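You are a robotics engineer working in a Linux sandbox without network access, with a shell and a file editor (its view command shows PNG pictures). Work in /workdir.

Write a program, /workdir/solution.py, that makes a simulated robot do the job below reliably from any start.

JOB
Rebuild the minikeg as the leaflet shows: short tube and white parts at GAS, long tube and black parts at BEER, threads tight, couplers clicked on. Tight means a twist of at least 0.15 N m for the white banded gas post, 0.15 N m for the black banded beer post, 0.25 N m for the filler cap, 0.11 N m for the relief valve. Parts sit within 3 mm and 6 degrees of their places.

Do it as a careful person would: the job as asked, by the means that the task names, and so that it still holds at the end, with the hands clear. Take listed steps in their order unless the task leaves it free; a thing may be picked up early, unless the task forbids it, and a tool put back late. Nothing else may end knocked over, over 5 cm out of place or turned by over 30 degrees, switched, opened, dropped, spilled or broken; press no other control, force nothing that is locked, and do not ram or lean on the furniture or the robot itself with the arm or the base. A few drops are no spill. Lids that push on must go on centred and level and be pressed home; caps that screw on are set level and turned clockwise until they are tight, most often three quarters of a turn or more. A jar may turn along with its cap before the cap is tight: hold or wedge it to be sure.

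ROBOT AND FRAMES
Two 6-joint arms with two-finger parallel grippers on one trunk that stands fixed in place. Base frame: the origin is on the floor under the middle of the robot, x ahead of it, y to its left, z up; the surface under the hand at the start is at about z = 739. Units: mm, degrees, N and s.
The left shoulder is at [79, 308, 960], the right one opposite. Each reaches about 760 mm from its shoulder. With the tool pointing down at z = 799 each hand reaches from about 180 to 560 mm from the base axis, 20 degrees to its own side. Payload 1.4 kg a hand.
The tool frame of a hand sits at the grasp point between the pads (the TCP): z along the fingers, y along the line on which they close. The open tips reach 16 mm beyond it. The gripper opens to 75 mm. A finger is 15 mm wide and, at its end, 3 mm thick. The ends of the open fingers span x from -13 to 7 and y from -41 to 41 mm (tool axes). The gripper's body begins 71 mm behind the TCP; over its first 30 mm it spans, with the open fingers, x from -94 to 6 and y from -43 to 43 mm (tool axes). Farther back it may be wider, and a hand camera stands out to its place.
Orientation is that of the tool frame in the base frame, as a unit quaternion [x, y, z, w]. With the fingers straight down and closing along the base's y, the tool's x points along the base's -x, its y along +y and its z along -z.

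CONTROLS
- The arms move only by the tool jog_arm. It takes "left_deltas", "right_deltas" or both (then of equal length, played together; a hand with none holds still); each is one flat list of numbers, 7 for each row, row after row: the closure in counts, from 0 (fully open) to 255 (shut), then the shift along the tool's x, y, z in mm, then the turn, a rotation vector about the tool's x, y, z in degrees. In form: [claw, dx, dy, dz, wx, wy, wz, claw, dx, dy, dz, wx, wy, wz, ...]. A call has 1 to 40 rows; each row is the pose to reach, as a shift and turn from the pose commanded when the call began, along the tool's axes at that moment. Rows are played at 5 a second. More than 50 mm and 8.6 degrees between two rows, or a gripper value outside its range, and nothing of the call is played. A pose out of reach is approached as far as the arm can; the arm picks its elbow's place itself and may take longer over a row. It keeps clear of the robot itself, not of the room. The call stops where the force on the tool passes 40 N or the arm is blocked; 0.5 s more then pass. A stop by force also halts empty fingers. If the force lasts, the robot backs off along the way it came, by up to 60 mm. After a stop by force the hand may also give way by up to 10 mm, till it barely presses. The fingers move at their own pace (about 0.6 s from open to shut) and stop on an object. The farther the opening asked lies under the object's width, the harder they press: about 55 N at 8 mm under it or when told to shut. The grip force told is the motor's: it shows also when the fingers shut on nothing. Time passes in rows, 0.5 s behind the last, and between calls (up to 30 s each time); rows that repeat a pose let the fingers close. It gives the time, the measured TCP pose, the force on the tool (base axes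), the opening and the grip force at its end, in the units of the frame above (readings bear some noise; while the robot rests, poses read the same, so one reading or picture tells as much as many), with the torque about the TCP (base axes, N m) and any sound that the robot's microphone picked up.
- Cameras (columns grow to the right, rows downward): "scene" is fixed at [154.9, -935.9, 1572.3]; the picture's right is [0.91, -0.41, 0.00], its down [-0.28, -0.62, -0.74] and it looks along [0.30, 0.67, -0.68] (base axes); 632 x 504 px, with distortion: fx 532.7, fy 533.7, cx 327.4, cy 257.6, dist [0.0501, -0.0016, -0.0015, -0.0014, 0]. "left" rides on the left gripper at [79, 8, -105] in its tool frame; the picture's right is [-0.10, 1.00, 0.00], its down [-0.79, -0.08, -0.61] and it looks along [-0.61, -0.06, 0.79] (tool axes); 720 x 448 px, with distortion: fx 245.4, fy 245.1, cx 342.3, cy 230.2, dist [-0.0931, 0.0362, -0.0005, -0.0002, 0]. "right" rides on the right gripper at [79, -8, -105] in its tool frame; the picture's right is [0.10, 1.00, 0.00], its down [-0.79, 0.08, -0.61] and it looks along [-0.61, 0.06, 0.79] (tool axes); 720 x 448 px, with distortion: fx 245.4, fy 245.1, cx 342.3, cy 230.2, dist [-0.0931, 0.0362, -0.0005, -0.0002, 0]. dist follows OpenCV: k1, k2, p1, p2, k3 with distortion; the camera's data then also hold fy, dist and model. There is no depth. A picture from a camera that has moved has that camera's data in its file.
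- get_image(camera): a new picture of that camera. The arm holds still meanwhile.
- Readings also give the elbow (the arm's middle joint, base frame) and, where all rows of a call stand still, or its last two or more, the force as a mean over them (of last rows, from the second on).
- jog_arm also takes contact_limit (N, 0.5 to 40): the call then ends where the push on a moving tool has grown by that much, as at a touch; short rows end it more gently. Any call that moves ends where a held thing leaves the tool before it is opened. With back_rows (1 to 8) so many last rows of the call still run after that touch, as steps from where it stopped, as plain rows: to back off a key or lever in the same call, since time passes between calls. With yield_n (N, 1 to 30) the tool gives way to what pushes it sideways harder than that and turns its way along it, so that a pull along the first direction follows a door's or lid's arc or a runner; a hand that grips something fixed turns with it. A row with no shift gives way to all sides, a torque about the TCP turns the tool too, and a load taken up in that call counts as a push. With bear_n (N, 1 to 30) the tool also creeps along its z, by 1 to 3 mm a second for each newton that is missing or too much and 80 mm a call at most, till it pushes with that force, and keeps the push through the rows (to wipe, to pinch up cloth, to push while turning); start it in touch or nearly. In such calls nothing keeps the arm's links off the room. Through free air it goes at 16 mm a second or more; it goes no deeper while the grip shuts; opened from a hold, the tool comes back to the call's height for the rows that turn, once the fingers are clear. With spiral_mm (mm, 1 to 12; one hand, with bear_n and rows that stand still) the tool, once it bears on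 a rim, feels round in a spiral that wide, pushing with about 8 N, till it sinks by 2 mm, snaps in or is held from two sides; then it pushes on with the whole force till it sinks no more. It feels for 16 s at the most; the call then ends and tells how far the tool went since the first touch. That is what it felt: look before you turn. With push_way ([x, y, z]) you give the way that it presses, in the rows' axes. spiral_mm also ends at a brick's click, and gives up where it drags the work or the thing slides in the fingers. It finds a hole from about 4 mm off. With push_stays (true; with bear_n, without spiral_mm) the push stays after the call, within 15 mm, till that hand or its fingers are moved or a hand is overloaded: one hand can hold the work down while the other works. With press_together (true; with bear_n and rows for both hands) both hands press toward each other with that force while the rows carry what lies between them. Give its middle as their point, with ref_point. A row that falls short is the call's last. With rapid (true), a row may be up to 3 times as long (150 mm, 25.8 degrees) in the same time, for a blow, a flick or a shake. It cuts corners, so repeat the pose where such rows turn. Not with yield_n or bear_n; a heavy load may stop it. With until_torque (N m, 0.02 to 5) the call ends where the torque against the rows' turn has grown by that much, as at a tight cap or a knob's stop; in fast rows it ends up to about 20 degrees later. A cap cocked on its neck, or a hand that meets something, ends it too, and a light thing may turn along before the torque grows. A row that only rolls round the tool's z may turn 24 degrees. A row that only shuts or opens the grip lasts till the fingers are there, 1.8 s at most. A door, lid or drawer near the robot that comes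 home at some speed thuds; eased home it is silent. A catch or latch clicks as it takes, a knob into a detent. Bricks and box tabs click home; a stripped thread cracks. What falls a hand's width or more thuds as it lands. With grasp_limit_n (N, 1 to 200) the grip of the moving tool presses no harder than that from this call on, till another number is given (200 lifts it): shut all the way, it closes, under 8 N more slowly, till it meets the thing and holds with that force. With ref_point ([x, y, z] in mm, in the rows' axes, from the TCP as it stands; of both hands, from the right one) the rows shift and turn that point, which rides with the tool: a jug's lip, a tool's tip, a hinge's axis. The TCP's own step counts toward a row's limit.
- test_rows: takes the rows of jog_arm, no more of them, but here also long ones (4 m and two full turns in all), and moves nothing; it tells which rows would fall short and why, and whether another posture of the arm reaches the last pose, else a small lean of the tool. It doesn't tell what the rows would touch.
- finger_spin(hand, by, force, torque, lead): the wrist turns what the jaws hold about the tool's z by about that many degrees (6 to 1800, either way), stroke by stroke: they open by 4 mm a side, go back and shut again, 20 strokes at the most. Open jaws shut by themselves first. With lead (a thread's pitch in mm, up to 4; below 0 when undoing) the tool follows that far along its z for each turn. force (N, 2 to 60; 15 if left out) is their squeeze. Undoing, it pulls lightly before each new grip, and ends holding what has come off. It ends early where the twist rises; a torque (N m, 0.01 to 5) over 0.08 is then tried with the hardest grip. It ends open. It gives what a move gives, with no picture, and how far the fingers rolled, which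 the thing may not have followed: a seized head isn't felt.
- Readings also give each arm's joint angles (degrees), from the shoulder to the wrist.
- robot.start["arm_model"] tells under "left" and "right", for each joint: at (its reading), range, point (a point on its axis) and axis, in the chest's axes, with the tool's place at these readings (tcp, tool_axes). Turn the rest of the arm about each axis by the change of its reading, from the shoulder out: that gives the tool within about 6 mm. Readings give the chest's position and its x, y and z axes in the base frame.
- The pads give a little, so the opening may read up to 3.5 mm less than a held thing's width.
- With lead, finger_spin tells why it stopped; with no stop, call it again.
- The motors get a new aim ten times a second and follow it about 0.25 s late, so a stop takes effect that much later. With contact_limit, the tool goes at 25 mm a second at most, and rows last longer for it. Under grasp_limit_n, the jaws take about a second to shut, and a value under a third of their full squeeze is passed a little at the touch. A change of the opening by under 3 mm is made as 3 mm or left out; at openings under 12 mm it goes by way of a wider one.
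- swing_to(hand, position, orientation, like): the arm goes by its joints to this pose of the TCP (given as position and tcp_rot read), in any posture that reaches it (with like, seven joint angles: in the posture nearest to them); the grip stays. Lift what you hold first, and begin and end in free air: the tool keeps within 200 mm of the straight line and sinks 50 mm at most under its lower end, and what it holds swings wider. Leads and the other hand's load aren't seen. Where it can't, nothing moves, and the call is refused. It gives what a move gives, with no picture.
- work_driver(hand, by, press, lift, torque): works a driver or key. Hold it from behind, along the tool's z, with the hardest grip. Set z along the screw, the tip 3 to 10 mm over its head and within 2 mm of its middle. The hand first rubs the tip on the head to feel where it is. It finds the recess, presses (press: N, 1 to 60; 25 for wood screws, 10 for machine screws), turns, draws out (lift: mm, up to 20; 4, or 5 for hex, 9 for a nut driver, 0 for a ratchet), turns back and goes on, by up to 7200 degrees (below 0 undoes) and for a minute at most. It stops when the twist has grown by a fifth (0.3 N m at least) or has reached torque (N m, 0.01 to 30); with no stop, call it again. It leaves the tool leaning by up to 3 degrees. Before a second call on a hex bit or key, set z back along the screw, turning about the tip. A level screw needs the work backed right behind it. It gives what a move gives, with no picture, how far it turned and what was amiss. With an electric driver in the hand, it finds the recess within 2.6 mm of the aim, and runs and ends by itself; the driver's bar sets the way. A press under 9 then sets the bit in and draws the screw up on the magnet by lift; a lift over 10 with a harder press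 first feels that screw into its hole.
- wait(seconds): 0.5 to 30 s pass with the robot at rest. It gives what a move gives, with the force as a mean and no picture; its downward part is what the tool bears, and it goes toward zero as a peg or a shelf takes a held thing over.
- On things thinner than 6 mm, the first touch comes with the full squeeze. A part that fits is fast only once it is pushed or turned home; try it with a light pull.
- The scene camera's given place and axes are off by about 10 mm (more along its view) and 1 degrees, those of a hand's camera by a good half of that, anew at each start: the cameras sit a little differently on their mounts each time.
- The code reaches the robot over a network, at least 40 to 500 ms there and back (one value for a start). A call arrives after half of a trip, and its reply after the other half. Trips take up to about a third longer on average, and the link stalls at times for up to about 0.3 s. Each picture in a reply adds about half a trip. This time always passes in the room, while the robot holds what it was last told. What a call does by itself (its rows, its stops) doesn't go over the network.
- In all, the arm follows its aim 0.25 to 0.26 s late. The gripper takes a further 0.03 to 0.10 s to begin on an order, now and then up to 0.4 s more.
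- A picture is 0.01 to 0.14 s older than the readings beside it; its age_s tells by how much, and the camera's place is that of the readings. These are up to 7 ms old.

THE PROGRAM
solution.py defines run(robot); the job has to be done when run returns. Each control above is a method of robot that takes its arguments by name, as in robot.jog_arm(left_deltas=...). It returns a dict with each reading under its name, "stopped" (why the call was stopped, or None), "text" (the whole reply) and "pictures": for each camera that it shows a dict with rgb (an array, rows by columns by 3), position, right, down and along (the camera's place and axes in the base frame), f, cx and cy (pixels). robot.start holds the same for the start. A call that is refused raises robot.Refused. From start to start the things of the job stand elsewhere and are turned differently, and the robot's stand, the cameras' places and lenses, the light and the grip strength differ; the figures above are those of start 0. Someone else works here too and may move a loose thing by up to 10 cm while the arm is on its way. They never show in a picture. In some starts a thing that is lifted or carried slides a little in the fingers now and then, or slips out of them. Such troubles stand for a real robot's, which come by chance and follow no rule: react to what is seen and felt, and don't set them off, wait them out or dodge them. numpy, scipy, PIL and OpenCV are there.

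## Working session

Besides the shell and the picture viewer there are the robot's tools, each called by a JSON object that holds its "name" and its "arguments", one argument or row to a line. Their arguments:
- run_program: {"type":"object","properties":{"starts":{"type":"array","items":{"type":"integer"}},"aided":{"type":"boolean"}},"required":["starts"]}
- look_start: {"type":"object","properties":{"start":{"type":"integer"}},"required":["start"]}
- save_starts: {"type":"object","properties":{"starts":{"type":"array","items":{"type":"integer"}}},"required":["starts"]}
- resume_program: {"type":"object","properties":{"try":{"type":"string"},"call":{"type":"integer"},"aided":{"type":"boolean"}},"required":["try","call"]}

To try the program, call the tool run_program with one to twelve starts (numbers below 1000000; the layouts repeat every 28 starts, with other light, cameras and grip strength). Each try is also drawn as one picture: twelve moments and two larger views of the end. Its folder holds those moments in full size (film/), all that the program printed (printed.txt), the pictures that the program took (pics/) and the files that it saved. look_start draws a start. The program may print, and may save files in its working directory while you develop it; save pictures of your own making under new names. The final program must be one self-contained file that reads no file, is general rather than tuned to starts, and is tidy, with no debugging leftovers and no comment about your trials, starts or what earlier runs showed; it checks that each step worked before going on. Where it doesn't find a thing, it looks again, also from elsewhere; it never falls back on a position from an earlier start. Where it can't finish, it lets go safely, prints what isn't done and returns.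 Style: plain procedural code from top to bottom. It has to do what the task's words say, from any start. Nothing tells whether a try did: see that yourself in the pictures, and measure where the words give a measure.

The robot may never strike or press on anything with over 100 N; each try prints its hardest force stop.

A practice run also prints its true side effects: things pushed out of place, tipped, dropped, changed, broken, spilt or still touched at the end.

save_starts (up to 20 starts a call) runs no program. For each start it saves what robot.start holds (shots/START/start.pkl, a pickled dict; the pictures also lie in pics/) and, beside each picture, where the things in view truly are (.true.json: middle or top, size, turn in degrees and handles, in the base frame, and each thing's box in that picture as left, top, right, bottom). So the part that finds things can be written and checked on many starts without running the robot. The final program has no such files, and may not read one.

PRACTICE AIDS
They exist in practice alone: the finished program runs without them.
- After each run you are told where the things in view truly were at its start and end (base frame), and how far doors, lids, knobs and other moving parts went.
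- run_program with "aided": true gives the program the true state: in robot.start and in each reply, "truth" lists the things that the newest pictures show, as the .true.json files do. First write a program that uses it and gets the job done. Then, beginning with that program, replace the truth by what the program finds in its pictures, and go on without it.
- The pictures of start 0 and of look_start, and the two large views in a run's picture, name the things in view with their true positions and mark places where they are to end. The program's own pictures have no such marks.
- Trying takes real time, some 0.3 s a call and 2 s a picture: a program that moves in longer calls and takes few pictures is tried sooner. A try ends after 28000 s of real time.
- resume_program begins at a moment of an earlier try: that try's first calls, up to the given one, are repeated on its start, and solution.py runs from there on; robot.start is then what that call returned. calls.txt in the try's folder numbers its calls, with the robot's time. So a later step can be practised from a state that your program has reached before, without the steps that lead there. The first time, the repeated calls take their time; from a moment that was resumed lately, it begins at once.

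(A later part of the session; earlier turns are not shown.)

```bash
cd /workdir && cat src/90_job.py src/70_pick.py
```

```text
# ---------------------------------------------------------------- the job

# The parts in the leaflet's order, each with its place on the lid.
PLACES = {"short tube": GAS, "long tube": BEER, "gas poppet": GAS, "beer poppet": BEER, "gas post": GAS, "beer post": BEER,
          "ring": NECK, "cap": NECK, "valve": NECK, "gas coupler": GAS, "beer coupler": BEER}
# The twist in N m at which each thread is tight.
TWISTS = {"gas post": 0.15, "beer post": 0.15, "cap": 0.25, "valve": 0.11}


def clear_hands():
    """Gets both hands empty and out of the way."""
    for hand in HANDS:
        if arms[hand]["held"] and gap(hand) < 2.5:
            arms[hand]["held"] = None
    for hand in sorted(HANDS, key=lambda hand: arms[hand]["held"] is not None):
        if not arms[hand]["held"]:
            send(hand, [arms[hand]["q"]])
            set_jaws(hand, gap(hand) + SLACK)
        if clearance(hand, arms[hand]["q"], surroundings(hand), gap(hand)) < 20 and straight(hand, tool(hand), backed(tool(hand))):
            glide(hand, backed(tool(hand)))
        if arms[hand]["held"]:
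            put_away(hand)
        park(hand)


def locate(name, remaining):
    """Sees to it that the part is on the map, and lays the ring elsewhere if the part may lie inside it."""
    relocate_keg()
    if name not in parts:
        find_on_lid(name)
    if name not in parts:
        survey(remaining, [])
    if "poppet" in name and "ring" in (neighbours(name, 8) if name in parts else parts):
        move_aside("ring")
        survey(remaining, [])
    if name not in parts:
        raise Trouble("the %s isn't to be seen" % name)


def set_in_place(name, remaining):
    """Brings a loose part from wherever it is to its place on the keg."""
    kind, place = kind_of(name), PLACES[name]
    heights, sunk = HEIGHTS[kind], "tube" in kind
    locate(name, remaining)
    hand = fetch(name, on_keg(place, heights["mouth"]))
    insert(hand, place)
    T = inspect(kind, place, [heights["rest"], heights["mouth"]], 1 if sunk else 4)
    if T is None and not sunk:
        raise Trouble("the %s hasn't stayed in its place" % name)
    if T is not None and T[2, 3] > on_keg(place, heights["mouth"] - 2.5)[2, 3]:
        put_down_on_map(name, kind, T)
        raise Trouble("the %s sits too high" % name)


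def make_fast(name, attempt):
    """Screws or clicks on a part that rests in its place."""
    kind, place = kind_of(name), PLACES[name]
    rest, seat = HEIGHTS[kind]["rest"], HEIGHTS[kind]["seat"]
    relocate_keg()
    if kind in TWISTS and not screw_down(kind, on_keg(place, rest), TWISTS[kind]):
        raise Trouble("the %s doesn't get tight" % name)
    if "coupler" in kind and not press_home(kind, on_keg(place, rest), attempt % 2):
        raise Trouble("the %s doesn't click" % name)
    T = inspect(kind, place, [seat, rest]) if rest > seat else None
    if T is not None and T[2, 3] > on_keg(place, seat + 3)[2, 3]:
        raise Trouble("the %s isn't all the way down" % name)


def with_retries(count, action):
    for attempt in range(count):
        try:
            if attempt:
                clear_hands()
            return action(attempt)
        except Trouble as trouble:
            note("TROUBLE", trouble)
            print("Setback:", trouble)
            if attempt == count - 1:
                raise


def rebuild(remaining):
    while remaining:
        name = remaining[0]
        with_retries(6, lambda attempt: set_in_place(name, remaining))
        checkpoint("in " + name)
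        with_retries(3, lambda attempt: make_fast(name, attempt))
        keg["fitted"].append((kind_of(name), PLACES[name], HEIGHTS[kind_of(name)]["seat"]))
        remaining.pop(0)
        checkpoint(name)


def run(robot):
    remaining = list(PLACES)
    try:
        survey(remaining, look_round(robot))
        checkpoint("survey")
        check_map()
        rebuild(remaining)
    except Trouble as trouble:
        print("Giving up:", trouble)
    try:
        clear_hands()
    except Trouble as trouble:
        print("The hands aren't parked:", trouble)
    print("Not done: " + ", ".join(remaining) if remaining else "The keg is rebuilt.")

# ---------------------------------------------------------------- picking up

# Where a part is held: height on the part, how far the fingertips reach below that, the width there, the squeeze in N.
GRIPS = {"short tube": (51, 7, 14, 35), "long tube": (129, 7, 14, 40), "poppet": (19, 4.5, 11, 25), "gas post": (14, 9, 25.5, 55),
         "beer post": (14, 9, 25.5, 55), "ring": (6.5, 3.5, 6, 12), "cap": (15, 8, 53.6, 55), "valve": (20, 8, 20.4, 45),
         "gas coupler": (25, 9, 26, 55), "beer coupler": (25, 9, 26, 55)}
RISE, SLACK = 45.0, 14.0
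parts = {}


def put_down_on_map(name, kind, T):
    parts[name] = dict(kind=kind, pose=T)
    obstacles[name] = bounds(kind, T)


def take_off_map(name):
    parts.pop(name, None)
    obstacles.pop(name, None)


def upright(T):
    return bool(abs(T[2, 2]) > 0.7)


def plain(T):
    """The same place for a round part, with its y axis level."""
    return pose(rz(heading(T[:3, 2])) @ ry(angle(T[:3, 2], Z)), T[:3, 3])


def grips_on(kind, T, slant, skew=0, roll=0, edge=0, along=0, narrower=0):
    """Ways to hold a part that rests at T, with the tool at this slant to its axis; a lying part at no slant is taken by its ends.

    With a skew the closing jaws turn a lying part by that much. Roll is added to the turns round the part's axis, edge moves
    the part toward the pads' front edges, along moves the pads along the part, and narrower is taken off the jaws' opening.
    """
    height, depth, width, _ = GRIPS[kind]
    attitudes = [aimed(0, slant)]
    if "tube" in kind and not upright(T):
        height, width = length_of(kind) - (17 if slant < 0 else 24), 7.6
    if abs(slant) < 30 and not upright(T):
        height, width, attitudes, along = length_of(kind) / 2, length_of(kind), [rx(90), rx(-90)], 0
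    spot, opening = apply(T, Z * (height + along)), min(75, width + SLACK + abs(skew) / 3 - abs(narrower))
    floor = keg["pose"][2, 3] if spot[2] > keg["pose"][2, 3] and norm((spot - keg["pose"][:3, 3])[:2]) < KEG_RADIUS + 15 else bench_z()
    cost = abs(slant) / 25 * upright(T) + 5 * (len(attitudes) - 1) + (skew / 15) ** 2 + (abs(edge) + abs(along) + abs(narrower)) / 4
    for turn, attitude, wall in itertools.product(range(0, 360, 15), attitudes, (-24, 24) if kind == "ring" else [0]):
        part = turned_about(spot, skew, plain(T)) @ pose(rz(turn + roll))
        R = part[:3, :3] @ attitude
        reach = min(depth, spot[2] - floor - 1.5 - abs(R[2, 1]) * (opening / 2 + 3))
        if R[2, 2] < -0.4 and abs(R[2, 1]) < (0.3 if reach > 3.5 else 0.1):
            down = -unit(R[2] * [1, 0, 1])
            aside = 7.5 * np.clip(down[0] / 0.7, -1, 1)
            pad = np.array([aside + edge - 3.3, 0, 16.3]) - (max(reach, 3.5) - (7.5 - abs(aside)) * abs(down[0])) * down
            pad[2] -= max(abs(slant) - 35, 0) / 5 if "tube" in kind and upright(T) else 0
            place = pose(R, spot + wall * part[:3, 1] - R @ pad)
            yield dict(tool=place, grip=inverse(place) @ part, pad=pad, width=width, opening=opening, cost=cost)


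def backed(T, distance=RISE):
    """Where the tool comes from: along its fingers near the bench, from above elsewhere."""
    return T @ shift(-Z * distance) if T[2, 3] < bench_z() + 90 else shift(Z * distance) @ T


def descent(kind, T):
    """How far a tool at T, which holds the part at the mouth of its place, can lead it down."""
    way = HEIGHTS[kind]["mouth"] - HEIGHTS[kind]["led"]
    return min(way, hand_points(T, 0)[:, 2].min() - keg["pose"][2, 3] - STUB_HEIGHT - 5) if "tube" in kind else way


def handiest(hand, poses, name, opening, bound=np.inf, goal=None):
    """Of these tool poses the one that suits best for work and for the way there: its awkwardness and its index."""
    heights, reachable, best = HEIGHTS[kind_of(name)], [], (bound, None)
    fitting = goal is not None and goal[2, 3] > keg["pose"][2, 3]
    for index, T in enumerate(poses):
        if joints_for(hand, T) is None:
            continue
        lifts = (min(0, 5 - descent(kind_of(name), T)), heights["top"] - heights["mouth"] + 30) if fitting else ()
        postures = [joints_for(hand, place) for place in [T, backed(T, RISE / 2), backed(T)] + [shift(Z * lift) @ T for lift in lifts]]
        over_bench = hand_points(T, opening)[HAND_POINTS[:, 2] < -30, 2].min() - bench_z()
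        if over_bench > 6 and all(q is not None for q in postures):
            slack = np.minimum(np.min(postures, 0) - JOINT_MIN, JOINT_MAX - np.max(postures, 0))
            reachable.append((15 / over_bench + (8 / slack).sum() + 4 * abs(T[2, 1]), index, postures))
    things = surroundings(hand, ("bench", name), False) if reachable else []
    for strain, index, postures in sorted(reachable):
        if strain + 0.3 < best[0]:
            space = min(clearance(hand, q, things, opening) for q in postures)
            cost = strain + (12 / space if space > 2 else 12 - 3 * space)
            if space > -10 and cost < best[0]:
                best = (cost, index)
    return best


def holds_at(goal, grip):
    """Tool poses that hold a part at the goal."""
    poses = [plain(goal) @ pose(rz(turn)) @ inverse(grip) for turn in range(0, 360, 15)]
    return [T for T in poses if T[2, 2] < 0.2 and abs(T[2, 1]) < 0.2]


def ways_to_take(name, T, styles):
    """For each hand and style of grip, the handiest way to take the part from T; the best come first."""
    ways = []
    for style in styles:
        holds = list(grips_on(parts[name]["kind"], T, *style))
        for hand in HANDS if holds else ():
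            cost, index = handiest(hand, [hold["tool"] for hold in holds], name, holds[0]["opening"])
            if index is not None:
                ways.append(dict(holds[index], cost=cost + holds[index]["cost"], hand=hand, style=style))
    return sorted(ways, key=lambda way: way["cost"])


def best_move(name, ways, goal):
    """Of these ways to take a part the best for bringing it to the goal; the cost is infinite if none will do."""
    best = dict(cost=np.inf)
    for way in ways:
        cost = way["cost"] + angle(way["grip"][:3, 2], -Z) / 25 * upright(goal)
        if cost + 1.5 < best["cost"]:
            putting, index = handiest(way["hand"], holds_at(goal, way["grip"]), name, way["opening"], best["cost"] - cost, goal)
            if index is not None:
                best = dict(way, cost=cost + putting, goal=goal)
    return best


def plan_move(name, start, goal):
    """The best hand and grip to take a part from start to its place on the keg."""
    if upright(start):
        styles = itertools.product((0, 15, -15, 30, -30, 40, -42, 50, -50, 58, 65), [0])
    else:
        styles = itertools.product((-42, -48, -55, -62), (0, 12, -12))
    return best_move(name, ways_to_take(name, start, styles), goal)


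def any_ways_to_take(name):
    """Ways to take a part however it may then sit in the hand, bred from random ones."""
    T, ways = parts[name]["pose"], []
    limits = np.array([70, 0, 8, 3, 0, 6] if upright(T) else [140, 40, 8, 5, 6, 8])
    for generation in range(12):
        styles = RANDOM.uniform(-1, 1, (120, 6)) * limits * [1, *[min(1, (generation + 1) / 3)] * 5]
        for k, way in enumerate(ways[:8] * 10):
            styles[k] = np.clip(way["style"] + RANDOM.normal(0, [5, 4, 3, 1.5, 2, 2]), -limits, limits)
        ways = sorted(ways + ways_to_take(name, T, styles), key=lambda way: way["cost"])[:12]
        if ways and ways[0]["cost"] < 6 + generation:
            break
    return [way for way in ways if way["cost"] < 28]


def resting(kind, place, yaw, tilt):
    """The pose of a part that rests on the bench with its middle over the place."""
    T = pose(rz(yaw) @ ry(tilt), (place[0], place[1], 0)) @ shift(-Z * length_of(kind) / 2)
    c, s = cos_sin(tilt)
    T[2, 3] = bench_z() - (PROFILES[kind][:, 0] * c - PROFILES[kind][:, 1] * s).min()
    return T


def free_spots(name):
    """Places on the bench where there is room to put the part."""
    spots = corners(range(240, 560, 10), range(-420, 420, 10), [bench_z() + 10])
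    spots = spots[from_edge(spots) > 130]
    space = np.min([distance_to(thing, spots) for thing in surroundings("left", ("bench", name), False)], axis=0)
    return spots[space > min(85, np.percentile(space, 90))]


def plan_detour(name, goal):
    """A move to a free place on the bench from which the part can be taken to the goal; its cost is that of the move from there."""
    kind, ways, spots = parts[name]["kind"], any_ways_to_take(name), free_spots(name)
    least, best = np.inf, dict(cost=np.inf)
    for attempt in range(240 if ways else 0):
        spot = spots[RANDOM.integers(len(spots))]
        yaw = heading(ARM_BASE[HANDS[attempt % 2]] - spot) + RANDOM.uniform(-90, 90)
        first = best_move(name, ways, resting(kind, spot, yaw, LYING_TILT.get(kind, 0)))
        if first["cost"] + 11 < least:
            second = min(plan_move(name, first["goal"], goal)["cost"], 40 + abs(spot[1]) / 40)
            if first["cost"] + 2 * second < least:
                least, best = first["cost"] + 2 * second, dict(first, cost=second)
        if least - ways[0]["cost"] < 14 + attempt / 4:
            break
    return best


def fit_part(views, kind, T, spread, reaches, axes=np.eye(3)):
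    """Fits a part's pose; spread gives its freedom along the axes in mm and round them in degrees."""
    centre = shift(Z * length_of(kind) / 2)
    outline = part_outline(kind)

    def centred(eye):
        return outline(apply(centre, eye)) - np.r_[centre[:3, 3], np.zeros(4)]
    moves = np.diag(spread) @ np.kron(np.eye(2), axes.T @ T[:3, :3]) * [1, 1, 1, 1, 1, 0]
    fit = fit_outline(views, centred, T @ centre, moves, reaches)
    return dict(fit, pose=fit["pose"] @ inverse(centre))


def move_to(hand, T):
    q = joints_for(hand, T, 3)
    if q is None:
        raise Trouble("out of reach for the %s arm" % hand)
    travel(hand, q)


def sight_part(hand, name, miss):
    """Corrects the part's place on the map, which may be off by about this many mm, by a look from close by."""
    kind, T, view = parts[name]["kind"], parts[name]["pose"], look(hand)
    view["hulls"] += [box_hull(*obstacles[thing], 0.0) for thing in ("platform", "block", "rack")]
    spread = [miss, miss, 1, 1, 1, 0] if upright(T) else [miss, miss, 1, 0, 4 if "post" in kind else 1, 50 * miss / length_of(kind)]
    pivot = pose(rz(heading(T[:3, 2])), middle_of(kind, T))
    found, score = likeliest(search_part([view], kind, T, spread, pivot) for _ in range(3))
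    note("pick fit", name, score, to_step(inverse(pivot) @ found @ inverse(T) @ pivot))
    if score < SEEN:
        take_off_map(name)
        raise Trouble("the %s isn't where it was" % name)
    middle = middle_of(kind, found)
    sight, lift = unit(middle - view["camera"][:3, 3]), middle[2] - pivot[2, 3]
    put_down_on_map(name, kind, shift(-sight * lift * sight[2] / (sight[2] ** 2 + 0.15)) @ found)


def still_held(hand):
    return -4.5 < gap(hand) - arms[hand]["held"]["width"] < 3.5


def check_held(hand):
    if not still_held(hand):
        raise Trouble("the %s slipped out" % arms[hand]["held"]["name"])


def moved_along(plan, start, T):
    """The planned hold for a part that turns out to rest at T rather than at start."""
    spot = apply(plan["tool"], plan["pad"])
    step = apply(T @ inverse(start), spot) - spot
    yaw = 0 if upright(T) else wrap(heading(T[:3, 2]) - heading(start[:3, 2]))
    if norm(step) > 14 or abs(yaw) > 20:
        raise Trouble("the part doesn't lie as it seemed to")
    step[2] = max(step[2], -(spot[2] - bench_z()) / 25)
    turn = shift(step) @ turned_about(spot, yaw, np.eye(4))
    return dict(plan, tool=turn @ plan["tool"], grip=inverse(turn @ plan["tool"]) @ T @ inverse(start) @ plan["tool"] @ plan["grip"])


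def pick_up(name, plan):
    hand, kind, start = plan["hand"], parts[name]["kind"], parts[name]["pose"]
    park(OTHER[hand])
    space = clearance(hand, joints_for(hand, backed(plan["tool"]), 0), surroundings(hand), 75)
    set_jaws(hand, np.clip(75 + 2 * (space - 8), plan["opening"], 75))
    move_to(hand, backed(plan["tool"]))
    sight_part(hand, name, 4.5)
    set_jaws(hand, plan["opening"])
    glide(hand, backed(moved_along(plan, start, parts[name]["pose"])["tool"], 25))
    sight_part(hand, name, 2.0)
    held = dict(moved_along(plan, start, parts[name]["pose"]), name=name, kind=kind)
    glide(hand, held["tool"], 25)
    miss = settle(hand, held["pad"], apply(held["tool"], held["pad"]), 1.0, 6, 0.7)
    note("pick miss", miss)
    if miss > 3.5:
        glide(hand, backed(held["tool"]))
        raise Trouble("the fingers don't get to the %s" % name)
    set_jaws(hand, 0, grasp_limit_n=GRIPS[kind][3])
    slip = inverse(tool(hand)) @ held["tool"]
    note("at grasp", to_step(slip), "width", gap(hand))
    arms[hand]["held"] = dict(held, grip=shift(-Y * apply(slip, held["pad"])) @ slip @ held["grip"])
    take_off_map(name)
    if not still_held(hand):
        let_go(hand)
        raise Trouble("the fingers missed the %s" % name)
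    glide(hand, backed(held["tool"]), 50)
    check_held(hand)


def let_go(hand):
    set_jaws(hand, arms[hand]["held"]["width"] + SLACK)
    arms[hand]["held"] = None
    glide(hand, backed(tool(hand)))


def hold_for(hand, goal):
    held = arms[hand]["held"]
    poses = holds_at(goal, held["grip"])
    index = handiest(hand, poses, held["name"], held["width"] + SLACK, 20, goal)[1]
    if index is None:
        raise Trouble("the %s can't be brought to its place in this grip" % held["name"])
    return poses[index]


def set_down(hand, goal):
    held = arms[hand]["held"]
    T = hold_for(hand, goal)
    move_to(hand, backed(T))
    check_held(hand)
    glide(hand, shift(Z * 5) @ T)
    glide(hand, shift(-Z * 1.5) @ T, 15)
    put_down_on_map(held["name"], held["kind"], goal)
    let_go(hand)


def put_away(hand):
    """Lays or stands the held part on a free place of the bench, away from where it is now."""
    held = arms[hand]["held"]
    spots = sorted(RANDOM.permutation(free_spots(held["name"]))[:60], key=lambda spot: norm((spot - tool(hand)[:3, 3])[:2]) < 150)
    for tilt, spot in itertools.product((LYING_TILT.get(held["kind"], 0), 0, 45), spots):
        goal = resting(held["kind"], spot, RANDOM.uniform(0, 360), tilt)
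        if handiest(hand, holds_at(goal, held["grip"]), held["name"], held["width"] + SLACK, 8)[1] is not None:
            return set_down(hand, goal)
    raise Trouble("no place to put the %s" % held["name"])


def move_aside(name):
    for way in any_ways_to_take(name)[:1]:
        pick_up(name, way)
        put_away(way["hand"])


def neighbours(name, reach):
    """The loose parts within this reach of the part, the nearest first."""
    spot = obstacles[name][0][None, :3, 3]
    distances = sorted((distance_to(obstacles[other], spot)[0], other) for other in parts if other != name)
    return [other for distance, other in distances if distance < reach]


def fetch(name, goal):
    """Takes the part in a grip that suits the goal, laying it or what is in the way elsewhere first if need be; gives the hand."""
    for _ in range(6):
        plan = plan_move(name, parts[name]["pose"], goal)
        detour = plan_detour(name, goal) if plan["cost"] > 12 else plan
        note("PLAN", name, *[(way.get("hand"), np.round(way.get("style", 0)), round(way["cost"], 1)) for way in (plan, detour)])
        if detour["cost"] < plan["cost"] - 3:
            pick_up(name, detour)
            set_down(detour["hand"], detour["goal"])
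        elif plan["cost"] < np.inf:
            pick_up(name, plan)
            return plan["hand"]
        else:
            for other in neighbours(name, 150)[:1]:
                move_aside(other)
    take_off_map(name)
    raise Trouble("no way to take the %s" % name)
```

```bash
cd /workdir && cat src/80_place.py src/50_motion.py
```

```text
# ---------------------------------------------------------------- lining up over the keg

def on_keg(place, height):
    return keg["pose"] @ shift(place + Z * height)


def held_pose(hand):
    return tool(hand) @ arms[hand]["held"]["grip"]


def cylinders_of(kind, T):
    rows = PROFILES[kind]
    return [(T, max(a[1], b[1]), a[0], b[0]) for a, b in zip(rows, rows[1:]) if b[0] > a[0]]


def anchored(view, screens=()):
    """The view with its hand put where the keg in the picture says it is, if the keg shows well there."""
    fit = fit_keg(view, keg["pose"], [1.5, 1.5, 1.5, 0.3, 0.3, 0.5], (6, 2, 1.5), screens)
    if fit["match"] < 0.6:
        fit = max(fit, fit_keg(view, keg["pose"], [3, 3, 3, 0.5, 0.5, 1], (16, 6, 2, 1.5), screens), key=lambda fit: fit["match"])
    note("  anchor", view["name"], fit["match"], fit["points"], to_step(inverse(keg["pose"]) @ fit["pose"]))
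    good, step = fit["match"] > 0.5 and fit["points"] > 50, to_step(inverse(keg["pose"]) @ fit["pose"])
    keg["doubted"] |= bool(fit["points"] > 110 and (fit["match"] < 0.42 or norm(step[:2]) > 5 or abs(step[5]) > 2))
    camera = keg["pose"] @ inverse(fit["pose"]) @ view["camera"] if good else view["camera"]
    return dict(view, anchored=good, camera=camera, tool=camera @ inverse(mount(view["name"])))


def look_with_both(screens):
    views = [anchored(look(hand), screens) for hand in HANDS]
    hulls = [hand_hulls(view["tool"], gap(view["name"]), 0.5) for view in views]
    return [dict(view, hulls=own[:-2] + other) for view, own, other in zip(views, hulls, hulls[::-1])]


def sharpness(view, rows, way):
    """How well the visible ones of these outline rows tell a shift along the way."""
    seen = visible(view, rows[:, :3])
    rows = rows[seen]
    uv = pixels(view, rows[:, :3])
    along, moved = unit(pixels(view, rows[:, :3] + rows[:, 3:6]) - uv), pixels(view, rows[:, :3] + way) - uv
    return 0.01 + np.tanh(np.abs(along[:, 0] * moved[:, 1] - along[:, 1] * moved[:, 0]) / 2).sum() * seen.mean()


def watch(hand, kind, T, depth, postures=()):
    """Takes the hand to where its camera best tells the place of a part over the keg along the direction depth.

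    It stays clear of the postures that the other arm is going to take.
    """
    target = apply(T, Z * 8) if T[2, 3] > keg["pose"][2, 3] - 5 else apply(T, Z * length_of(kind))
    outline, marks = part_outline(kind), apply(T, SKINS[kind][np.isin(SKINS[kind][:, 7], list(HUES)), :3])

    def blur(q):
        view = imagined(hand, q)
        eye = view["camera"][:3, 3]
        rows = outline(apply(inverse(T), eye))
        rows = rows[rows[:, 2] < 50 + target[2] - T[2, 3]]
        coloured = visible(view, marks).mean() if len(marks) else 0
        lid = moved_rows(keg["pose"], keg_outline(apply(inverse(keg["pose"]), eye))[::3])
        flat = max(0.0, 0.35 - unit(eye - target)[2])
        return (1 + 6 * flat) * (1 / sharpness(view, moved_rows(T, rows), depth) / (1 + 2 * coloured) + 0.5 / sharpness(view, lid, depth))
    things = [shape for q in postures if q is not None for shape in arm_shapes(OTHER[hand], q)]
    travel_to_any(hand, sorted(viewpoints(hand, target, (90, 260), 120, (-10, 65), 16, 45, things), key=blur))


def measure_held(hand):
    """Finds with both cameras how the part sits in the hand, where it may have slid or swung; tells whether it was made out."""
    check_held(hand)
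    held, T = arms[hand]["held"], tool(hand)
    kind = held["kind"]
    views = look_with_both(cylinders_of(kind, held_pose(hand)))
    seen_tool = views[HANDS.index(hand)]["tool"]
    guess, pivot = seen_tool @ held.get("seen grip", held["grip"]), seen_tool @ shift(held["pad"])
    found, score = likeliest(search_part(views, kind, guess, [2, 0.5, 2, 0.8, 3, 0.8], pivot) for _ in range(3))
    if score < 4 * SEEN:
        swung = likeliest(search_part(views, kind, guess, [4, 1, 4, 1.5, 12, 1.5], pivot) for _ in range(3))
        found, score = swung if swung[1] > max(score, SEEN) + 2 * SEEN else (found, score)
    note("held fit", score, to_step(inverse(pivot) @ found @ inverse(guess) @ pivot))
    seen = score > SEEN and any(view["anchored"] for view in views)
    if seen:
        held.update({"grip": inverse(T) @ found, "seen grip": inverse(seen_tool) @ found})
    versus(kind, found)
    return seen


def holding_at(hand, goal):
    """The tool pose nearest to the present one that has the held part at the goal."""
    part = held_pose(hand)
    return pose(turn_onto(part[:3, 2], goal[:3, 2]) @ part[:3, :3], goal[:3, 3]) @ inverse(arms[hand]["held"]["grip"])


def line_up(hand, place):
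    """Brings the held part's lower end to just over the mouth that it has to enter; tells whether the cameras confirm that."""
    held = arms[hand]["held"]
    top, mouth, led = [HEIGHTS[held["kind"]][key] for key in ("top", "mouth", "led")]
    T = hold_for(hand, on_keg(place, mouth))
    park(OTHER[hand])
    move_to(hand, shift(Z * (top - mouth + 30)) @ T)
    check_held(hand)
    glide(hand, shift(Z * (top - mouth + 14)) @ T)
    depth = unit(((tool(hand) @ mount(hand))[:3, 3] - held_pose(hand)[:3, 3]) * [1, 1, 0.4])
    set_jaws(OTHER[hand], 75)
    watch(OTHER[hand], held["kind"], held_pose(hand), depth, [joints_for(hand, shift(Z * (led - mouth + up)) @ T, 0) for up in (0, RISE)])
    if not measure_held(hand):
        return False
    if top > mouth:
        glide(hand, holding_at(hand, on_keg(place, top + 4)), 30)
    goal = on_keg(place, mouth + 3)
    glide(hand, holding_at(hand, goal), 30)
    settle(hand, held["grip"][:3, 3], goal[:3, 3], 0.8)
    if not measure_held(hand):
        return False
    return settle(hand, held["grip"][:3, 3], goal[:3, 3], 0.4) < 2


def lower(hand, place, height, speed=15.0, square=False):
    """Leads the held part down to this height, setting it upright on the way if asked to."""
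    goal = on_keg(place, height)
    glide(hand, holding_at(hand, goal) if square else shift(goal[:3, 3] - held_pose(hand)[:3, 3]) @ tool(hand), speed, free=False)
    where(hand, place, "lower %d" % height)


def feel_round(hand, place, height):
    """Leads the held part round in a spiral while it bears lightly on the rim."""
    T = holding_at(hand, on_keg(place, height))
    path = [joints_for(hand, shift(rz(1440 * share) @ X * 3 * np.sin(np.pi * share ** 3) ** 0.5) @ T, 0) for share in np.linspace(0, 0.999, 48)]
    follow(hand, [q for q in path if q is not None] or [arms[hand]["q"]], free=False)
    where(hand, place, "felt")


def entered(hand, place):
    seen, end = measure_held(hand), apply(inverse(on_keg(place, 0)), held_pose(hand)[:3, 3])
    return seen and end[2] < HEIGHTS[arms[hand]["held"]["kind"]]["safe"] and norm(end[:2]) < 3.5


def insert(hand, place):
    """Sets the held part into its place and lets go once the cameras show it to have entered."""
    kind = arms[hand]["held"]["kind"]
    heights = HEIGHTS[kind]
    entry = max(heights["led"], heights["mouth"] - 9.5)
    for _ in range(4):
        if line_up(hand, place):
            led = heights["mouth"] - descent(kind, holding_at(hand, on_keg(place, heights["mouth"])))
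            lower(hand, place, entry)
            inside = entered(hand, place)
            if not inside:
                feel_round(hand, place, entry)
                inside = entered(hand, place)
            if inside:
                if (held_pose(hand) - on_keg(place, max(led, heights["rest"])))[2, 3] > 2:
                    lower(hand, place, led, 30, square="tube" in kind)
                check_held(hand)
                return let_go(hand)
        glide(hand, shift(Z * (on_keg(place, heights["top"] + 20) - held_pose(hand))[2, 3]) @ tool(hand), 30)
    keg["doubted"] = True
    raise Trouble("the %s doesn't go into its place" % kind)


def inspect(kind, place, heights, looks=4):
    """The pose of a part that sits on the keg at about one of these heights, or None if no look shows it there."""
    for attempt in range(looks):
        if attempt:
            relocate_keg()
            park(HANDS[attempt % 2])
            watch(OTHER[HANDS[attempt % 2]], kind, on_keg(place, heights[0]), Z)
        views = [view for view in look_with_both(cylinders_of(kind, on_keg(place, heights[0]))) if view["anchored"]]
        fits = [search_part(views, kind, on_keg(place, height), [0.6, 0.6, 1.5, 2, 2, 0]) for height in heights if views]
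        note("inspect", kind, *["%.0f/%.1f" % (f[1], f[0][2, 3] - keg["pose"][2, 3]) for f in fits])
        found, score = likeliest(fits)
        if score > 4 * SEEN:
            versus(kind, found)
            return found
    return None


def lid_only(view):
    """The view with all beyond the lid painted in the lid's colour."""
    rim = pixels(view, apply(keg["pose"], circle(KEG_RADIUS)[:, :3]))
    inside = cv2.fillPoly(np.zeros(view["rgb"].shape[:2]), [np.int32(rim)], 1) > 0
    return dict(view, rgb=np.where(inside[..., None], view["rgb"], np.uint8(np.median(view["rgb"][inside], axis=0))))


def search_lid(views, kind):
    """The likeliest pose for a part that has fallen onto the lid, and its score."""
    centre, steps = keg["pose"][:3, 3], np.arange(-KEG_RADIUS, KEG_RADIUS, 2.0)
    moves = np.array([shift(offset) for offset in corners(steps, steps, [0]) if norm(offset) < KEG_RADIUS - 3])
    judged, guesses = [dict(edge_odds(view, centre, KEG_RADIUS + 25), cylinders=[], hulls=[]) for view in views], []
    for tilt in stances(kind):
        for yaw in range(0, 360, 10 if tilt else 360):
            T = shift(Z * LID_HEIGHT) @ resting(kind, centre, yaw, tilt)
            scores = sum(pose_scores(view, kind, T, moves @ T) for view in judged)
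            free = (k for k in np.argsort(-scores)[:200] if has_room(kind, moves[k] @ T))
            guesses += [(moves[k] @ T, scores[k]) for k in itertools.islice(free, 1)]
    fits = [search_part(views, kind, T, [2, 2, 2, 0, 12, 6], pose(rz(heading(T[:3, 2])), middle_of(kind, T)))
            for T, _ in sorted(guesses, key=lambda guess: -guess[1])[:10]]
    return likeliest(fit for fit in fits if has_room(kind, fit[0]))


def find_on_lid(name):
    """Puts the part on the map if it lies on the keg."""
    views = []
    for hand in HANDS:
        park(OTHER[hand])
        views += [lid_only(anchored(view)) for view in views_from(hand, viewpoints(hand, keg["pose"][:3, 3], (170, 230), 3, (-25, 20)))]
    T, score = search_lid(views, kind_of(name))
    note("LID", name, len(views), score)
    if score > 2 * SEEN * len(views):
        put_down_on_map(name, kind_of(name), T)
        versus(kind_of(name), T)


# ---------------------------------------------------------------- making fast

# Each thread has three turns; for this many degrees it is turned briskly, and slowly from there on.
FREE_TURN = 1040


def widest_stroke(kind, T):
    """The hand and the tool poses for the longest clockwise stroke on a part that stands at T."""
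    best = (0, None, None)
    for hand, slant in itertools.product(HANDS, (10, 20, 30, 40)):
        things = surroundings(hand, other_arm=False)
        poses = [hold["tool"] for hold in grips_on(kind, T, slant)][::-1]
        joints = [joints_for(hand, place, 7) for place in poses]
        free = [q is not None and joints_for(hand, shift(Z * RISE) @ place) is not None and clearance(hand, q, things, GRIPS[kind][2] + 14) > 3
                for q, place in zip(joints, poses)]
        for usable, run in itertools.groupby(zip(free * 2, poses * 2), key=lambda entry: entry[0]):
            stroke = [place for _, place in run]
            if usable and len(stroke) - slant / 5 + 6 > best[0]:
                best = (len(stroke) - slant / 5 + 6, hand, stroke)
    if best[1] is None:
        raise Trouble("no room to turn the %s" % kind)
    return best[1:]


def reach_for(hand, T, width):
    park(OTHER[hand])
    set_jaws(hand, width + SLACK)
    move_to(hand, shift(Z * RISE) @ T)
    glide(hand, T)


def screw_down(kind, T, twist):
    """Turns the part stroke by stroke till it resists with well over this twist; tells whether it came to that."""
    hand, stroke = widest_stroke(kind, T)
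    height, _, width, _ = GRIPS[kind]
    spot, span = apply(T, Z * height), 15 * (len(stroke) - 1)

    def path(first, last, step):
        return [joints_for(hand, turned_about(spot, -first - (last - first) * share, stroke[0]), 0) for share in eased(abs(last - first) / step)]
    note("stroke", hand, len(stroke), angle(stroke[0][:3, 2], -Z))
    reach_for(hand, stroke[0], width)
    turned, resisted, tight = 0.0, False, False
    for _ in range(30):
        settle(hand, apply(inverse(stroke[0]), spot), spot, 1.0, 2)
        set_jaws(hand, 0, grasp_limit_n=200)
        if abs(gap(hand) - width) > 4:
            raise Trouble("the fingers miss the %s" % kind)
        done = 0
        while (resisted or turned > FREE_TURN + 30) and done < 30 and not tight:
            reply = follow(hand, path(done, done + 5, 12), free=False)
            done, tight = done + 5, reply[hand + "_torque"][2] > 1.3 * twist + 0.09
            note("  test", done, reply[hand + "_torque"], reply[hand + "_force"], arms[hand]["aim"][5] - arms[hand]["q"][5], sounds(reply))
        if not tight:
            free = np.clip(FREE_TURN - turned, done, span)
            rows = path(done, free, 8) * bool(free > done) + path(free, span, 3) * bool(free < span)
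            reply = follow(hand, rows, free=False, until_torque=twist + 0.05)
            resisted = bool(reply["stopped"])
        done = (heading(stroke[0][:3, 1]) - heading(tool(hand)[:3, 1]) + 20) % 360 - 20
        turned += done
        note("turned", turned, gap(hand), reply[hand + "_force"], reply[hand + "_torque"], resisted, sounds(reply))
        set_jaws(hand, width + SLACK)
        peek(hand, kind)
        if tight:
            break
        follow(hand, path(done, 0, 20), rapid=True)
    glide(hand, shift(Z * RISE) @ tool(hand))
    return tight


def press_home(kind, T, by_spout):
    """Grips the coupler by its body or its spout and presses ever harder till it snaps on; tells whether it did."""
    hand, stroke = widest_stroke(kind, T)
    place = shift(Z * 24 * by_spout) @ stroke[len(stroke) // 2]
    reach_for(hand, place, GRIPS[kind][2])
    settle(hand, np.zeros(3), place[:3, 3], 0.8, 4)
    set_jaws(hand, 0, grasp_limit_n=200)
    start, aim = tool(hand), forward(hand, arms[hand]["aim"])
    aims, snapped = [arms[hand]["aim"]], False
    for depth in range(8, 140, 8):
        aims.append(solve(hand, shift(-Z * depth) @ aim))
        reply = send(hand, aims[-1:] * 2)
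        snapped = "snap" in str(reply.get("heard"))
        note("  press", depth, tool(hand)[:3, 3] - start[:3, 3], reply[hand + "_force"], sounds(reply))
        if snapped or reply["stopped"] or reply[hand + "_force"][2] > 33 or norm((tool(hand) - start)[:3, 3]) > 12:
            break
    if not reply["stopped"]:
        send(hand, aims[::-1] + aims[:1])
    set_jaws(hand, GRIPS[kind][2] + SLACK)
    glide(hand, shift(Z * RISE) @ tool(hand))
    return snapped

# ---------------------------------------------------------------- keeping clear of things

class Trouble(Exception):
    """A step didn't go as planned."""


robot_link = dict(robot=None, readings=None)
arms = {hand: dict(q=None, play=np.zeros(6), aim=None, sure=True, claw=0, held=None, way=[]) for hand in HANDS}
# Things to keep clear of, by name: a pose and half sizes, (radius, height) of a cylinder or (x, y, z) of a box.
PLATFORM, WALL = (shift((30, 0, 830)), (130, 480, 30)), (2000, 2000, 2000)
obstacles = {"platform": PLATFORM, "trunk": (shift((-60, 0, 1200)), (110, 400)),
             "bench": (shift((500, 0, 650)), (900, 1500, 100)), "unseen": (shift((500, 0, 790)), (900, 1500, 100)),
             "back wall": (shift(X * (600 + WALL[0])), WALL), "next bench": (shift(-Y * (760 + WALL[1])), WALL)}
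# The room's frame lies at the bench's front left corner.
room = {}
BENCH_SIZE, ARM_MARGIN = (750, 1290), 12.0
# The robot itself keeps its hands this far from the platform.
PLATFORM_GUARD = 9.0


def surface_points(piece, spacing):
    hull = ConvexHull(piece)
    weights = np.array([(a, b, 24 - a - b) for a in range(25) for b in range(25 - a)]) / 24
    points = np.vstack([piece[hull.vertices]] + [weights @ piece[face] for face in hull.simplices])
    first = np.unique(np.floor(points / spacing), axis=0, return_index=True)[1]
    return np.vstack([piece[hull.vertices], points[first]])


HAND_POINTS = np.vstack([np.c_[points, np.full(len(points), side)] for side, piece in HAND_PIECES
                         for points in [surface_points(piece, 6 if piece[:, 2].max() > 0 else 16)]])


def tool(hand):
    return tool_at(hand, arms[hand]["q"] + arms[hand]["play"])


def gap(hand):
    return robot_link["readings"][hand + "_gripper_width"]


def bench_z():
    return keg["pose"][2, 3] - LID_HEIGHT


def from_edge(points):
    """How far these points lie inside the bench's edges."""
    local = apply(inverse(room["corner"]), points)[..., :2] * [1, -1]
    return np.minimum(local, BENCH_SIZE - local).min(-1)


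def arm_balls(hand, q):
    """Rows of middle and radius that cover an arm as far as its wrist."""
    _, points, axes = chain(hand, q)
    middles = np.vstack([np.linspace(points[1], points[2], 7)[1:], np.linspace(points[2], points[3], 7), points[4], points[4] - 55 * axes[4]])
    return np.c_[middles, np.r_[np.full(6, 45), np.full(7, 58), 42, 42]]


def hand_points(T, opening):
    return apply(T, HAND_POINTS[:, :3] + np.outer(HAND_POINTS[:, 3], Y * opening / 2))


def distance_to(obstacle, points):
    T, half = obstacle
    local = np.abs((points - T[:3, 3]) @ T[:3, :3])
    excess = (local if len(half) == 3 else np.c_[np.hypot(local[:, 0], local[:, 1]), local[:, 2]]) - half
    return norm(np.maximum(excess, 0)) + np.minimum(excess.max(1), 0)


def surroundings(hand, ignore=(), other_arm=True):
    """All that the hand has to keep clear of."""
    things = [obstacle for name, obstacle in obstacles.items() if name not in ignore]
    things += [(shift(ARM_BASE[side] - 20 * Z), (55, 55)) for side in HANDS if side != hand]
    if keg["pose"] is not None:
        things += [(T @ shift(Z * ((low + high) / 2 + 3 * (high > 0))), (radius, (high - low) / 2)) for T, radius, low, high in keg_cylinders(keg["pose"])]
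    return things + arm_shapes(OTHER[hand], arms[OTHER[hand]]["q"]) if other_arm else things


def arm_shapes(hand, q):
    T, held = tool_at(hand, q), arms[hand]["held"]
    shapes = [(shift(ball[:3]), (ball[3] + ARM_MARGIN, ball[3] + ARM_MARGIN)) for ball in arm_balls(hand, q)]
    for side, piece in HAND_PIECES:
        shapes.append((T @ shift((piece.max(0) + piece.min(0) + Y * side * gap(hand)) / 2), np.ptp(piece, axis=0) / 2 + ARM_MARGIN))
    return shapes + ([bounds(held["kind"], T @ held["grip"])] if held else [])


def clearance(hand, q, things, opening, load=None):
    """The least distance of the arm, the hand and a load's balls from the things."""
    T, arm = tool_at(hand, q), arm_balls(hand, q)
    groups = [np.c_[hand_points(T, opening), np.zeros(len(HAND_POINTS))], arm[3:]]
    if load is not None:
        groups.append(np.c_[apply(T, load[:, :3]), load[:, 3]])
    own = np.vstack([arm[:5], np.r_[ARM_BASE[hand] - 20 * Z, 65]])
    least = min(60.0, (norm(groups[0][::4, None, :3] - own[:, :3]) - own[:, 3]).min())
    if groups[0][:, 0].min() < 240:
        allowed = distance_to(PLATFORM, hand_points(forward(hand, q), opening)).min() - PLATFORM_GUARD
        least = min(least, allowed, 4 * allowed)
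    middles, sizes = np.array([T[:3, 3] for T, _ in things]), np.array([sum(h * h for h in half) ** 0.5 for _, half in things])
    for balls in groups:
        middle = balls[:, :3].mean(0)
        far = norm(middles - middle) - sizes - (norm(balls[:, :3] - middle) + balls[:, 3]).max()
        for k in np.argsort(far):
            if far[k] < least:
                least = min(least, (distance_to(things[k], balls[:, :3]) - balls[:, 3]).min())
    return least


def plan_way(hand, goal):
    """Corner points in joint space of a free way to the goal."""
    start, held = arms[hand]["q"], arms[hand]["held"]
    things, load = surroundings(hand), balls_of(held["kind"], held["grip"]) if held else None
    ends = [(forward(hand, q)[:3, 3], clearance(hand, q, things, gap(hand), load) - 2) for q in (start, goal)]

    def space(q):
        place, least = forward(hand, q)[:3, 3], clearance(hand, q, things, gap(hand), load)
        return max(least, 4) if least > min([25.0] + [first + 0.15 * max(norm(place - end) - 15, 0) for end, first in ends]) else 0

    def free(a, b):
        length, share = np.abs(b - a) @ [9, 9, 7, 4, 3, 2] + 1, 0.0
        while share < 1:
            step = space(a + share * (b - a))
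            if not step:
                return False
            share += step / length
        return True

    def lifted(q):
        T = shift(Z * RANDOM.uniform(0, 90)) @ tool_at(hand, q) @ shift(-Z * max(0, RANDOM.uniform(-60, 60)))
        return [via for via in [joints_for(hand, T, 3)] if via is not None and RANDOM.random() < 0.7]

    for boldness in np.r_[0, np.linspace(0.01, 1.5, 500)]:
        way = [start, goal]
        if boldness:
            way_back = arms[hand]["way"][-2::-1][:RANDOM.integers(1, 6)] if RANDOM.random() < 0.3 * boldness else []
            first, last = [start] + (way_back or lifted(start)), lifted(goal) + [goal]
            shares = np.sort(RANDOM.beta(0.7, 0.7, RANDOM.integers(3)))[:, None]
            lifts = RANDOM.uniform(0, 30, (len(shares), 2)) @ [[0, -1, 0, 0.7, 0, 0], [0, 0, -1, 0.7, 0, 0]]
            vias = first[-1] + shares * (last[0] - first[-1]) + boldness ** 0.5 * lifts + boldness ** 2 * RANDOM.normal(0, [8, 6, 12, 15, 15, 15], lifts.shape)
            way = first + list(np.clip(vias, JOINT_MIN + 5, JOINT_MAX - 5)) + last
        legs = list(zip(way, way[1:]))
        if all(space(a + share * (b - a)) for share in (0.5, 1, 0.2, 0.8) for a, b in legs) and all(free(a, b) for a, b in legs):
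            return way
    raise Trouble("no free way for the %s arm" % hand)


# ---------------------------------------------------------------- moving

# How far each joint trails its aim through friction, and how far the link trails the motor, in degrees.
FRICTION = np.array([0.22, 0.65, 0.6, 0.48, 0.42, 0.35])
PLAY = np.array([0.14, 0.06, 0.0, 0.0, 0.06, 0.04])
PARKED = {"left": np.array([20, -20, 95, 76, 0, 0.0]), "right": np.array([-45, -20, 95, 76, 0, 0.0])}


def take_readings(readings):
    robot_link["readings"] = readings
    for hand, arm in arms.items():
        q = read_joints(hand, readings)
        if arm["q"] is None:
            arm["aim"] = q
        else:
            arm["play"] = np.clip(arm["play"] - 0.5 * (q - arm["q"]), -PLAY, PLAY)
        arm["q"] = q
    return readings


def call(control, **arguments):
    robot = robot_link["robot"]
    try:
        return take_readings(getattr(robot, control)(**arguments))
    except robot.Refused as refusal:
        raise Trouble("refused: %s" % refusal)


def look(name):
    picture = robot_link["robot"].get_image(camera=name)["pictures"][name]
    view = make_view(name, picture, {hand: arms[hand]["q"] + arms[hand]["play"] for hand in HANDS}, {hand: gap(hand) for hand in HANDS})
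    view["cylinders"] = [] if keg["pose"] is None else keg_cylinders(keg["pose"])
    return view


def lose_aim(hand):
    """The robot has changed the arm's aim by itself; it lies near where the arm is."""
    arms[hand].update(aim=arms[hand]["q"], sure=False)


def send(hand, aims, **options):
    """Plays joint aims as rows, with more rows put between those that lie too far apart."""
    arm = arms[hand]
    rows, last = [], arm["aim"]
    limits = np.array([48, 8.3]) * (3 if options.get("rapid") else 1)
    for aim in aims:
        step = to_step(inverse(forward(hand, last)) @ forward(hand, aim))
        rows += list(np.linspace(last, aim, int(max(norm(step.reshape(2, 3)) / limits)) + 2)[1:])
        last = aim
    for first in range(0, len(rows), 40):
        back = inverse(forward(hand, arm["aim"]))
        deltas = np.ravel([np.r_[arm["claw"], to_step(back @ forward(hand, q))] for q in rows[first:first + 40]])
        reply = call("jog_arm", **{hand + "_deltas": deltas.tolist()}, **options)
        arm["aim"] = rows[first:first + 40][-1]
        if "out of reach" in reply["text"]:
            reply["stopped"] = "out of reach"
        if reply["stopped"]:
            lose_aim(hand)
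            break
    return reply


def follow(hand, path, free=True, **options):
    """Leads the joints along a path, aiming ahead of each by its friction."""
    arm = arms[hand]
    lead, aims = arm["aim"] - arm["q"], []
    for before, q in zip([arm["q"]] + list(path), path):
        pace = np.tanh(np.abs(q - before) / 0.12)
        lead = (1 - pace) * 0.7 * lead + pace * np.sign(q - before) * FRICTION
        aims.append(q + lead)
    reply = send(hand, aims + aims[-1:], **options)
    if free and not reply["stopped"]:
        surprise = arm["q"] + lead - arm["aim"]
        arm["aim"] = arm["aim"] + surprise - np.clip((0.8 if arm["sure"] else 0.3) * surprise, -1.5 * FRICTION, 1.5 * FRICTION)
        arm["sure"] = True
    return reply


def eased(count):
    """Shares of a way, in steps of at most 1 / count, that begin and end slowly."""
    n = int(np.ceil(count + 1.5))
    steps = np.minimum(1, np.minimum(np.arange(1, n + 1) / 2, np.arange(n, 0, -1) / 3))
    return np.cumsum(steps) / steps.sum()


def travel(hand, goal):
    """Takes the arm through free air to these joint angles."""
    for _ in range(3):
        way = arms[hand]["way"] = plan_way(hand, goal)
        fine = np.vstack([np.linspace(a, b, 12) for a, b in zip(way, way[1:])])
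        poses = [forward(hand, q) for q in fine]
        steps = np.array([norm(to_step(inverse(a) @ b).reshape(2, 3)) for a, b in zip(poses, poses[1:])])
        rows = np.r_[0, np.cumsum((steps / ([40, 12] if arms[hand]["held"] else [55, 18])).max(1))]
        path = np.array([np.interp(eased(rows[-1]) * rows[-1], rows, joint) for joint in fine.T]).T
        reply = follow(hand, path, rapid=True)
        if reply["stopped"]:
            raise Trouble("stopped on the way: %s" % reply["stopped"])
        if np.abs(arms[hand]["q"] - goal).max() < 4:
            return
    raise Trouble("the %s arm doesn't get there" % hand)


def travel_to_any(hand, goals):
    """Takes the arm to one of the first of these postures that it can get to."""
    for index in (0, 1, 2, 4, 7, 11, 17, 25, 40):
        try:
            if index < len(goals):
                return travel(hand, goals[index])
        except Trouble:
            note("  no way to", index)
            continue
    raise Trouble("the %s arm finds no place to look from" % hand)


def straight(hand, A, B, speed=60.0, margin=2.0):
    """Joint angles row by row along the straight way between two tool poses, or None."""
    step = to_step(inverse(A) @ B)
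    path = [joints_for(hand, A @ from_step(step * share), margin) for share in eased(max(norm(step[:3]) * 5 / speed, norm(step[3:]) / 7))]
    return None if any(q is None for q in path) else path


def glide(hand, T, speed=60.0, **options):
    """Moves the tool straight to T."""
    path = straight(hand, tool(hand), T, speed)
    if path is None:
        raise Trouble("out of reach for the %s arm" % hand)
    play = np.clip(arms[hand]["play"] - 0.5 * (path[-1] - arms[hand]["q"]), -PLAY, PLAY)
    return follow(hand, [q - play for q in path], **options)


def settle(hand, point, target, tolerance=0.5, tries=8, vertical=0.3):
    """Nudges shoulder and wrist till a point that rides with the tool is at the target; gives the miss, in which height counts less."""
    arm, used, weights = arms[hand], [1, 3, 4], np.array([1, 1, vertical])
    for attempt in range(tries + 1):
        here = apply(tool(hand), point)
        miss = (target - here) * weights
        if attempt == tries or norm(miss) < tolerance * (1 + 0.1 * attempt):
            return norm(miss)
        _, points, axes = chain(hand, arm["q"])
        J = (np.radians(np.cross(axes, here - points)) * weights).T[:, used]
        change = np.zeros(6)
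        change[used] = np.linalg.solve(J.T @ J + np.diag([1.5, 0.2, 0.2]), J.T @ miss)
        lead = arm["aim"] - arm["q"]
        ahead = np.sign(change) * np.maximum(np.sign(change) * lead, 0.55 * FRICTION)
        aim = arm["q"] + np.where(np.abs(change) > 0.06, ahead + 0.8 * change, 0.7 * lead)
        send(hand, [aim, aim])


def set_jaws(hand, opening, **options):
    arms[hand]["claw"] = float(np.clip(255 * (1 - opening / 75), 0, 255))
    return send(hand, [arms[hand]["aim"]], **options)


def aimed(yaw, tilt=0.0, lean=0.0):
    """A tool attitude: straight down with the camera looking toward yaw, then fingers swung that way by tilt and aside by lean."""
    return rz(yaw) @ ry(180 - tilt) @ rx(lean)


def park(hand):
    """Takes the arm to its own side; the other arm goes first if it is in the way."""
    if np.abs(arms[hand]["q"] - PARKED[hand]).max() > 4:
        try:
            travel(hand, PARKED[hand])
        except Trouble:
            note("  park both")
            for side in (OTHER[hand], hand):
                travel(side, PARKED[side])
```

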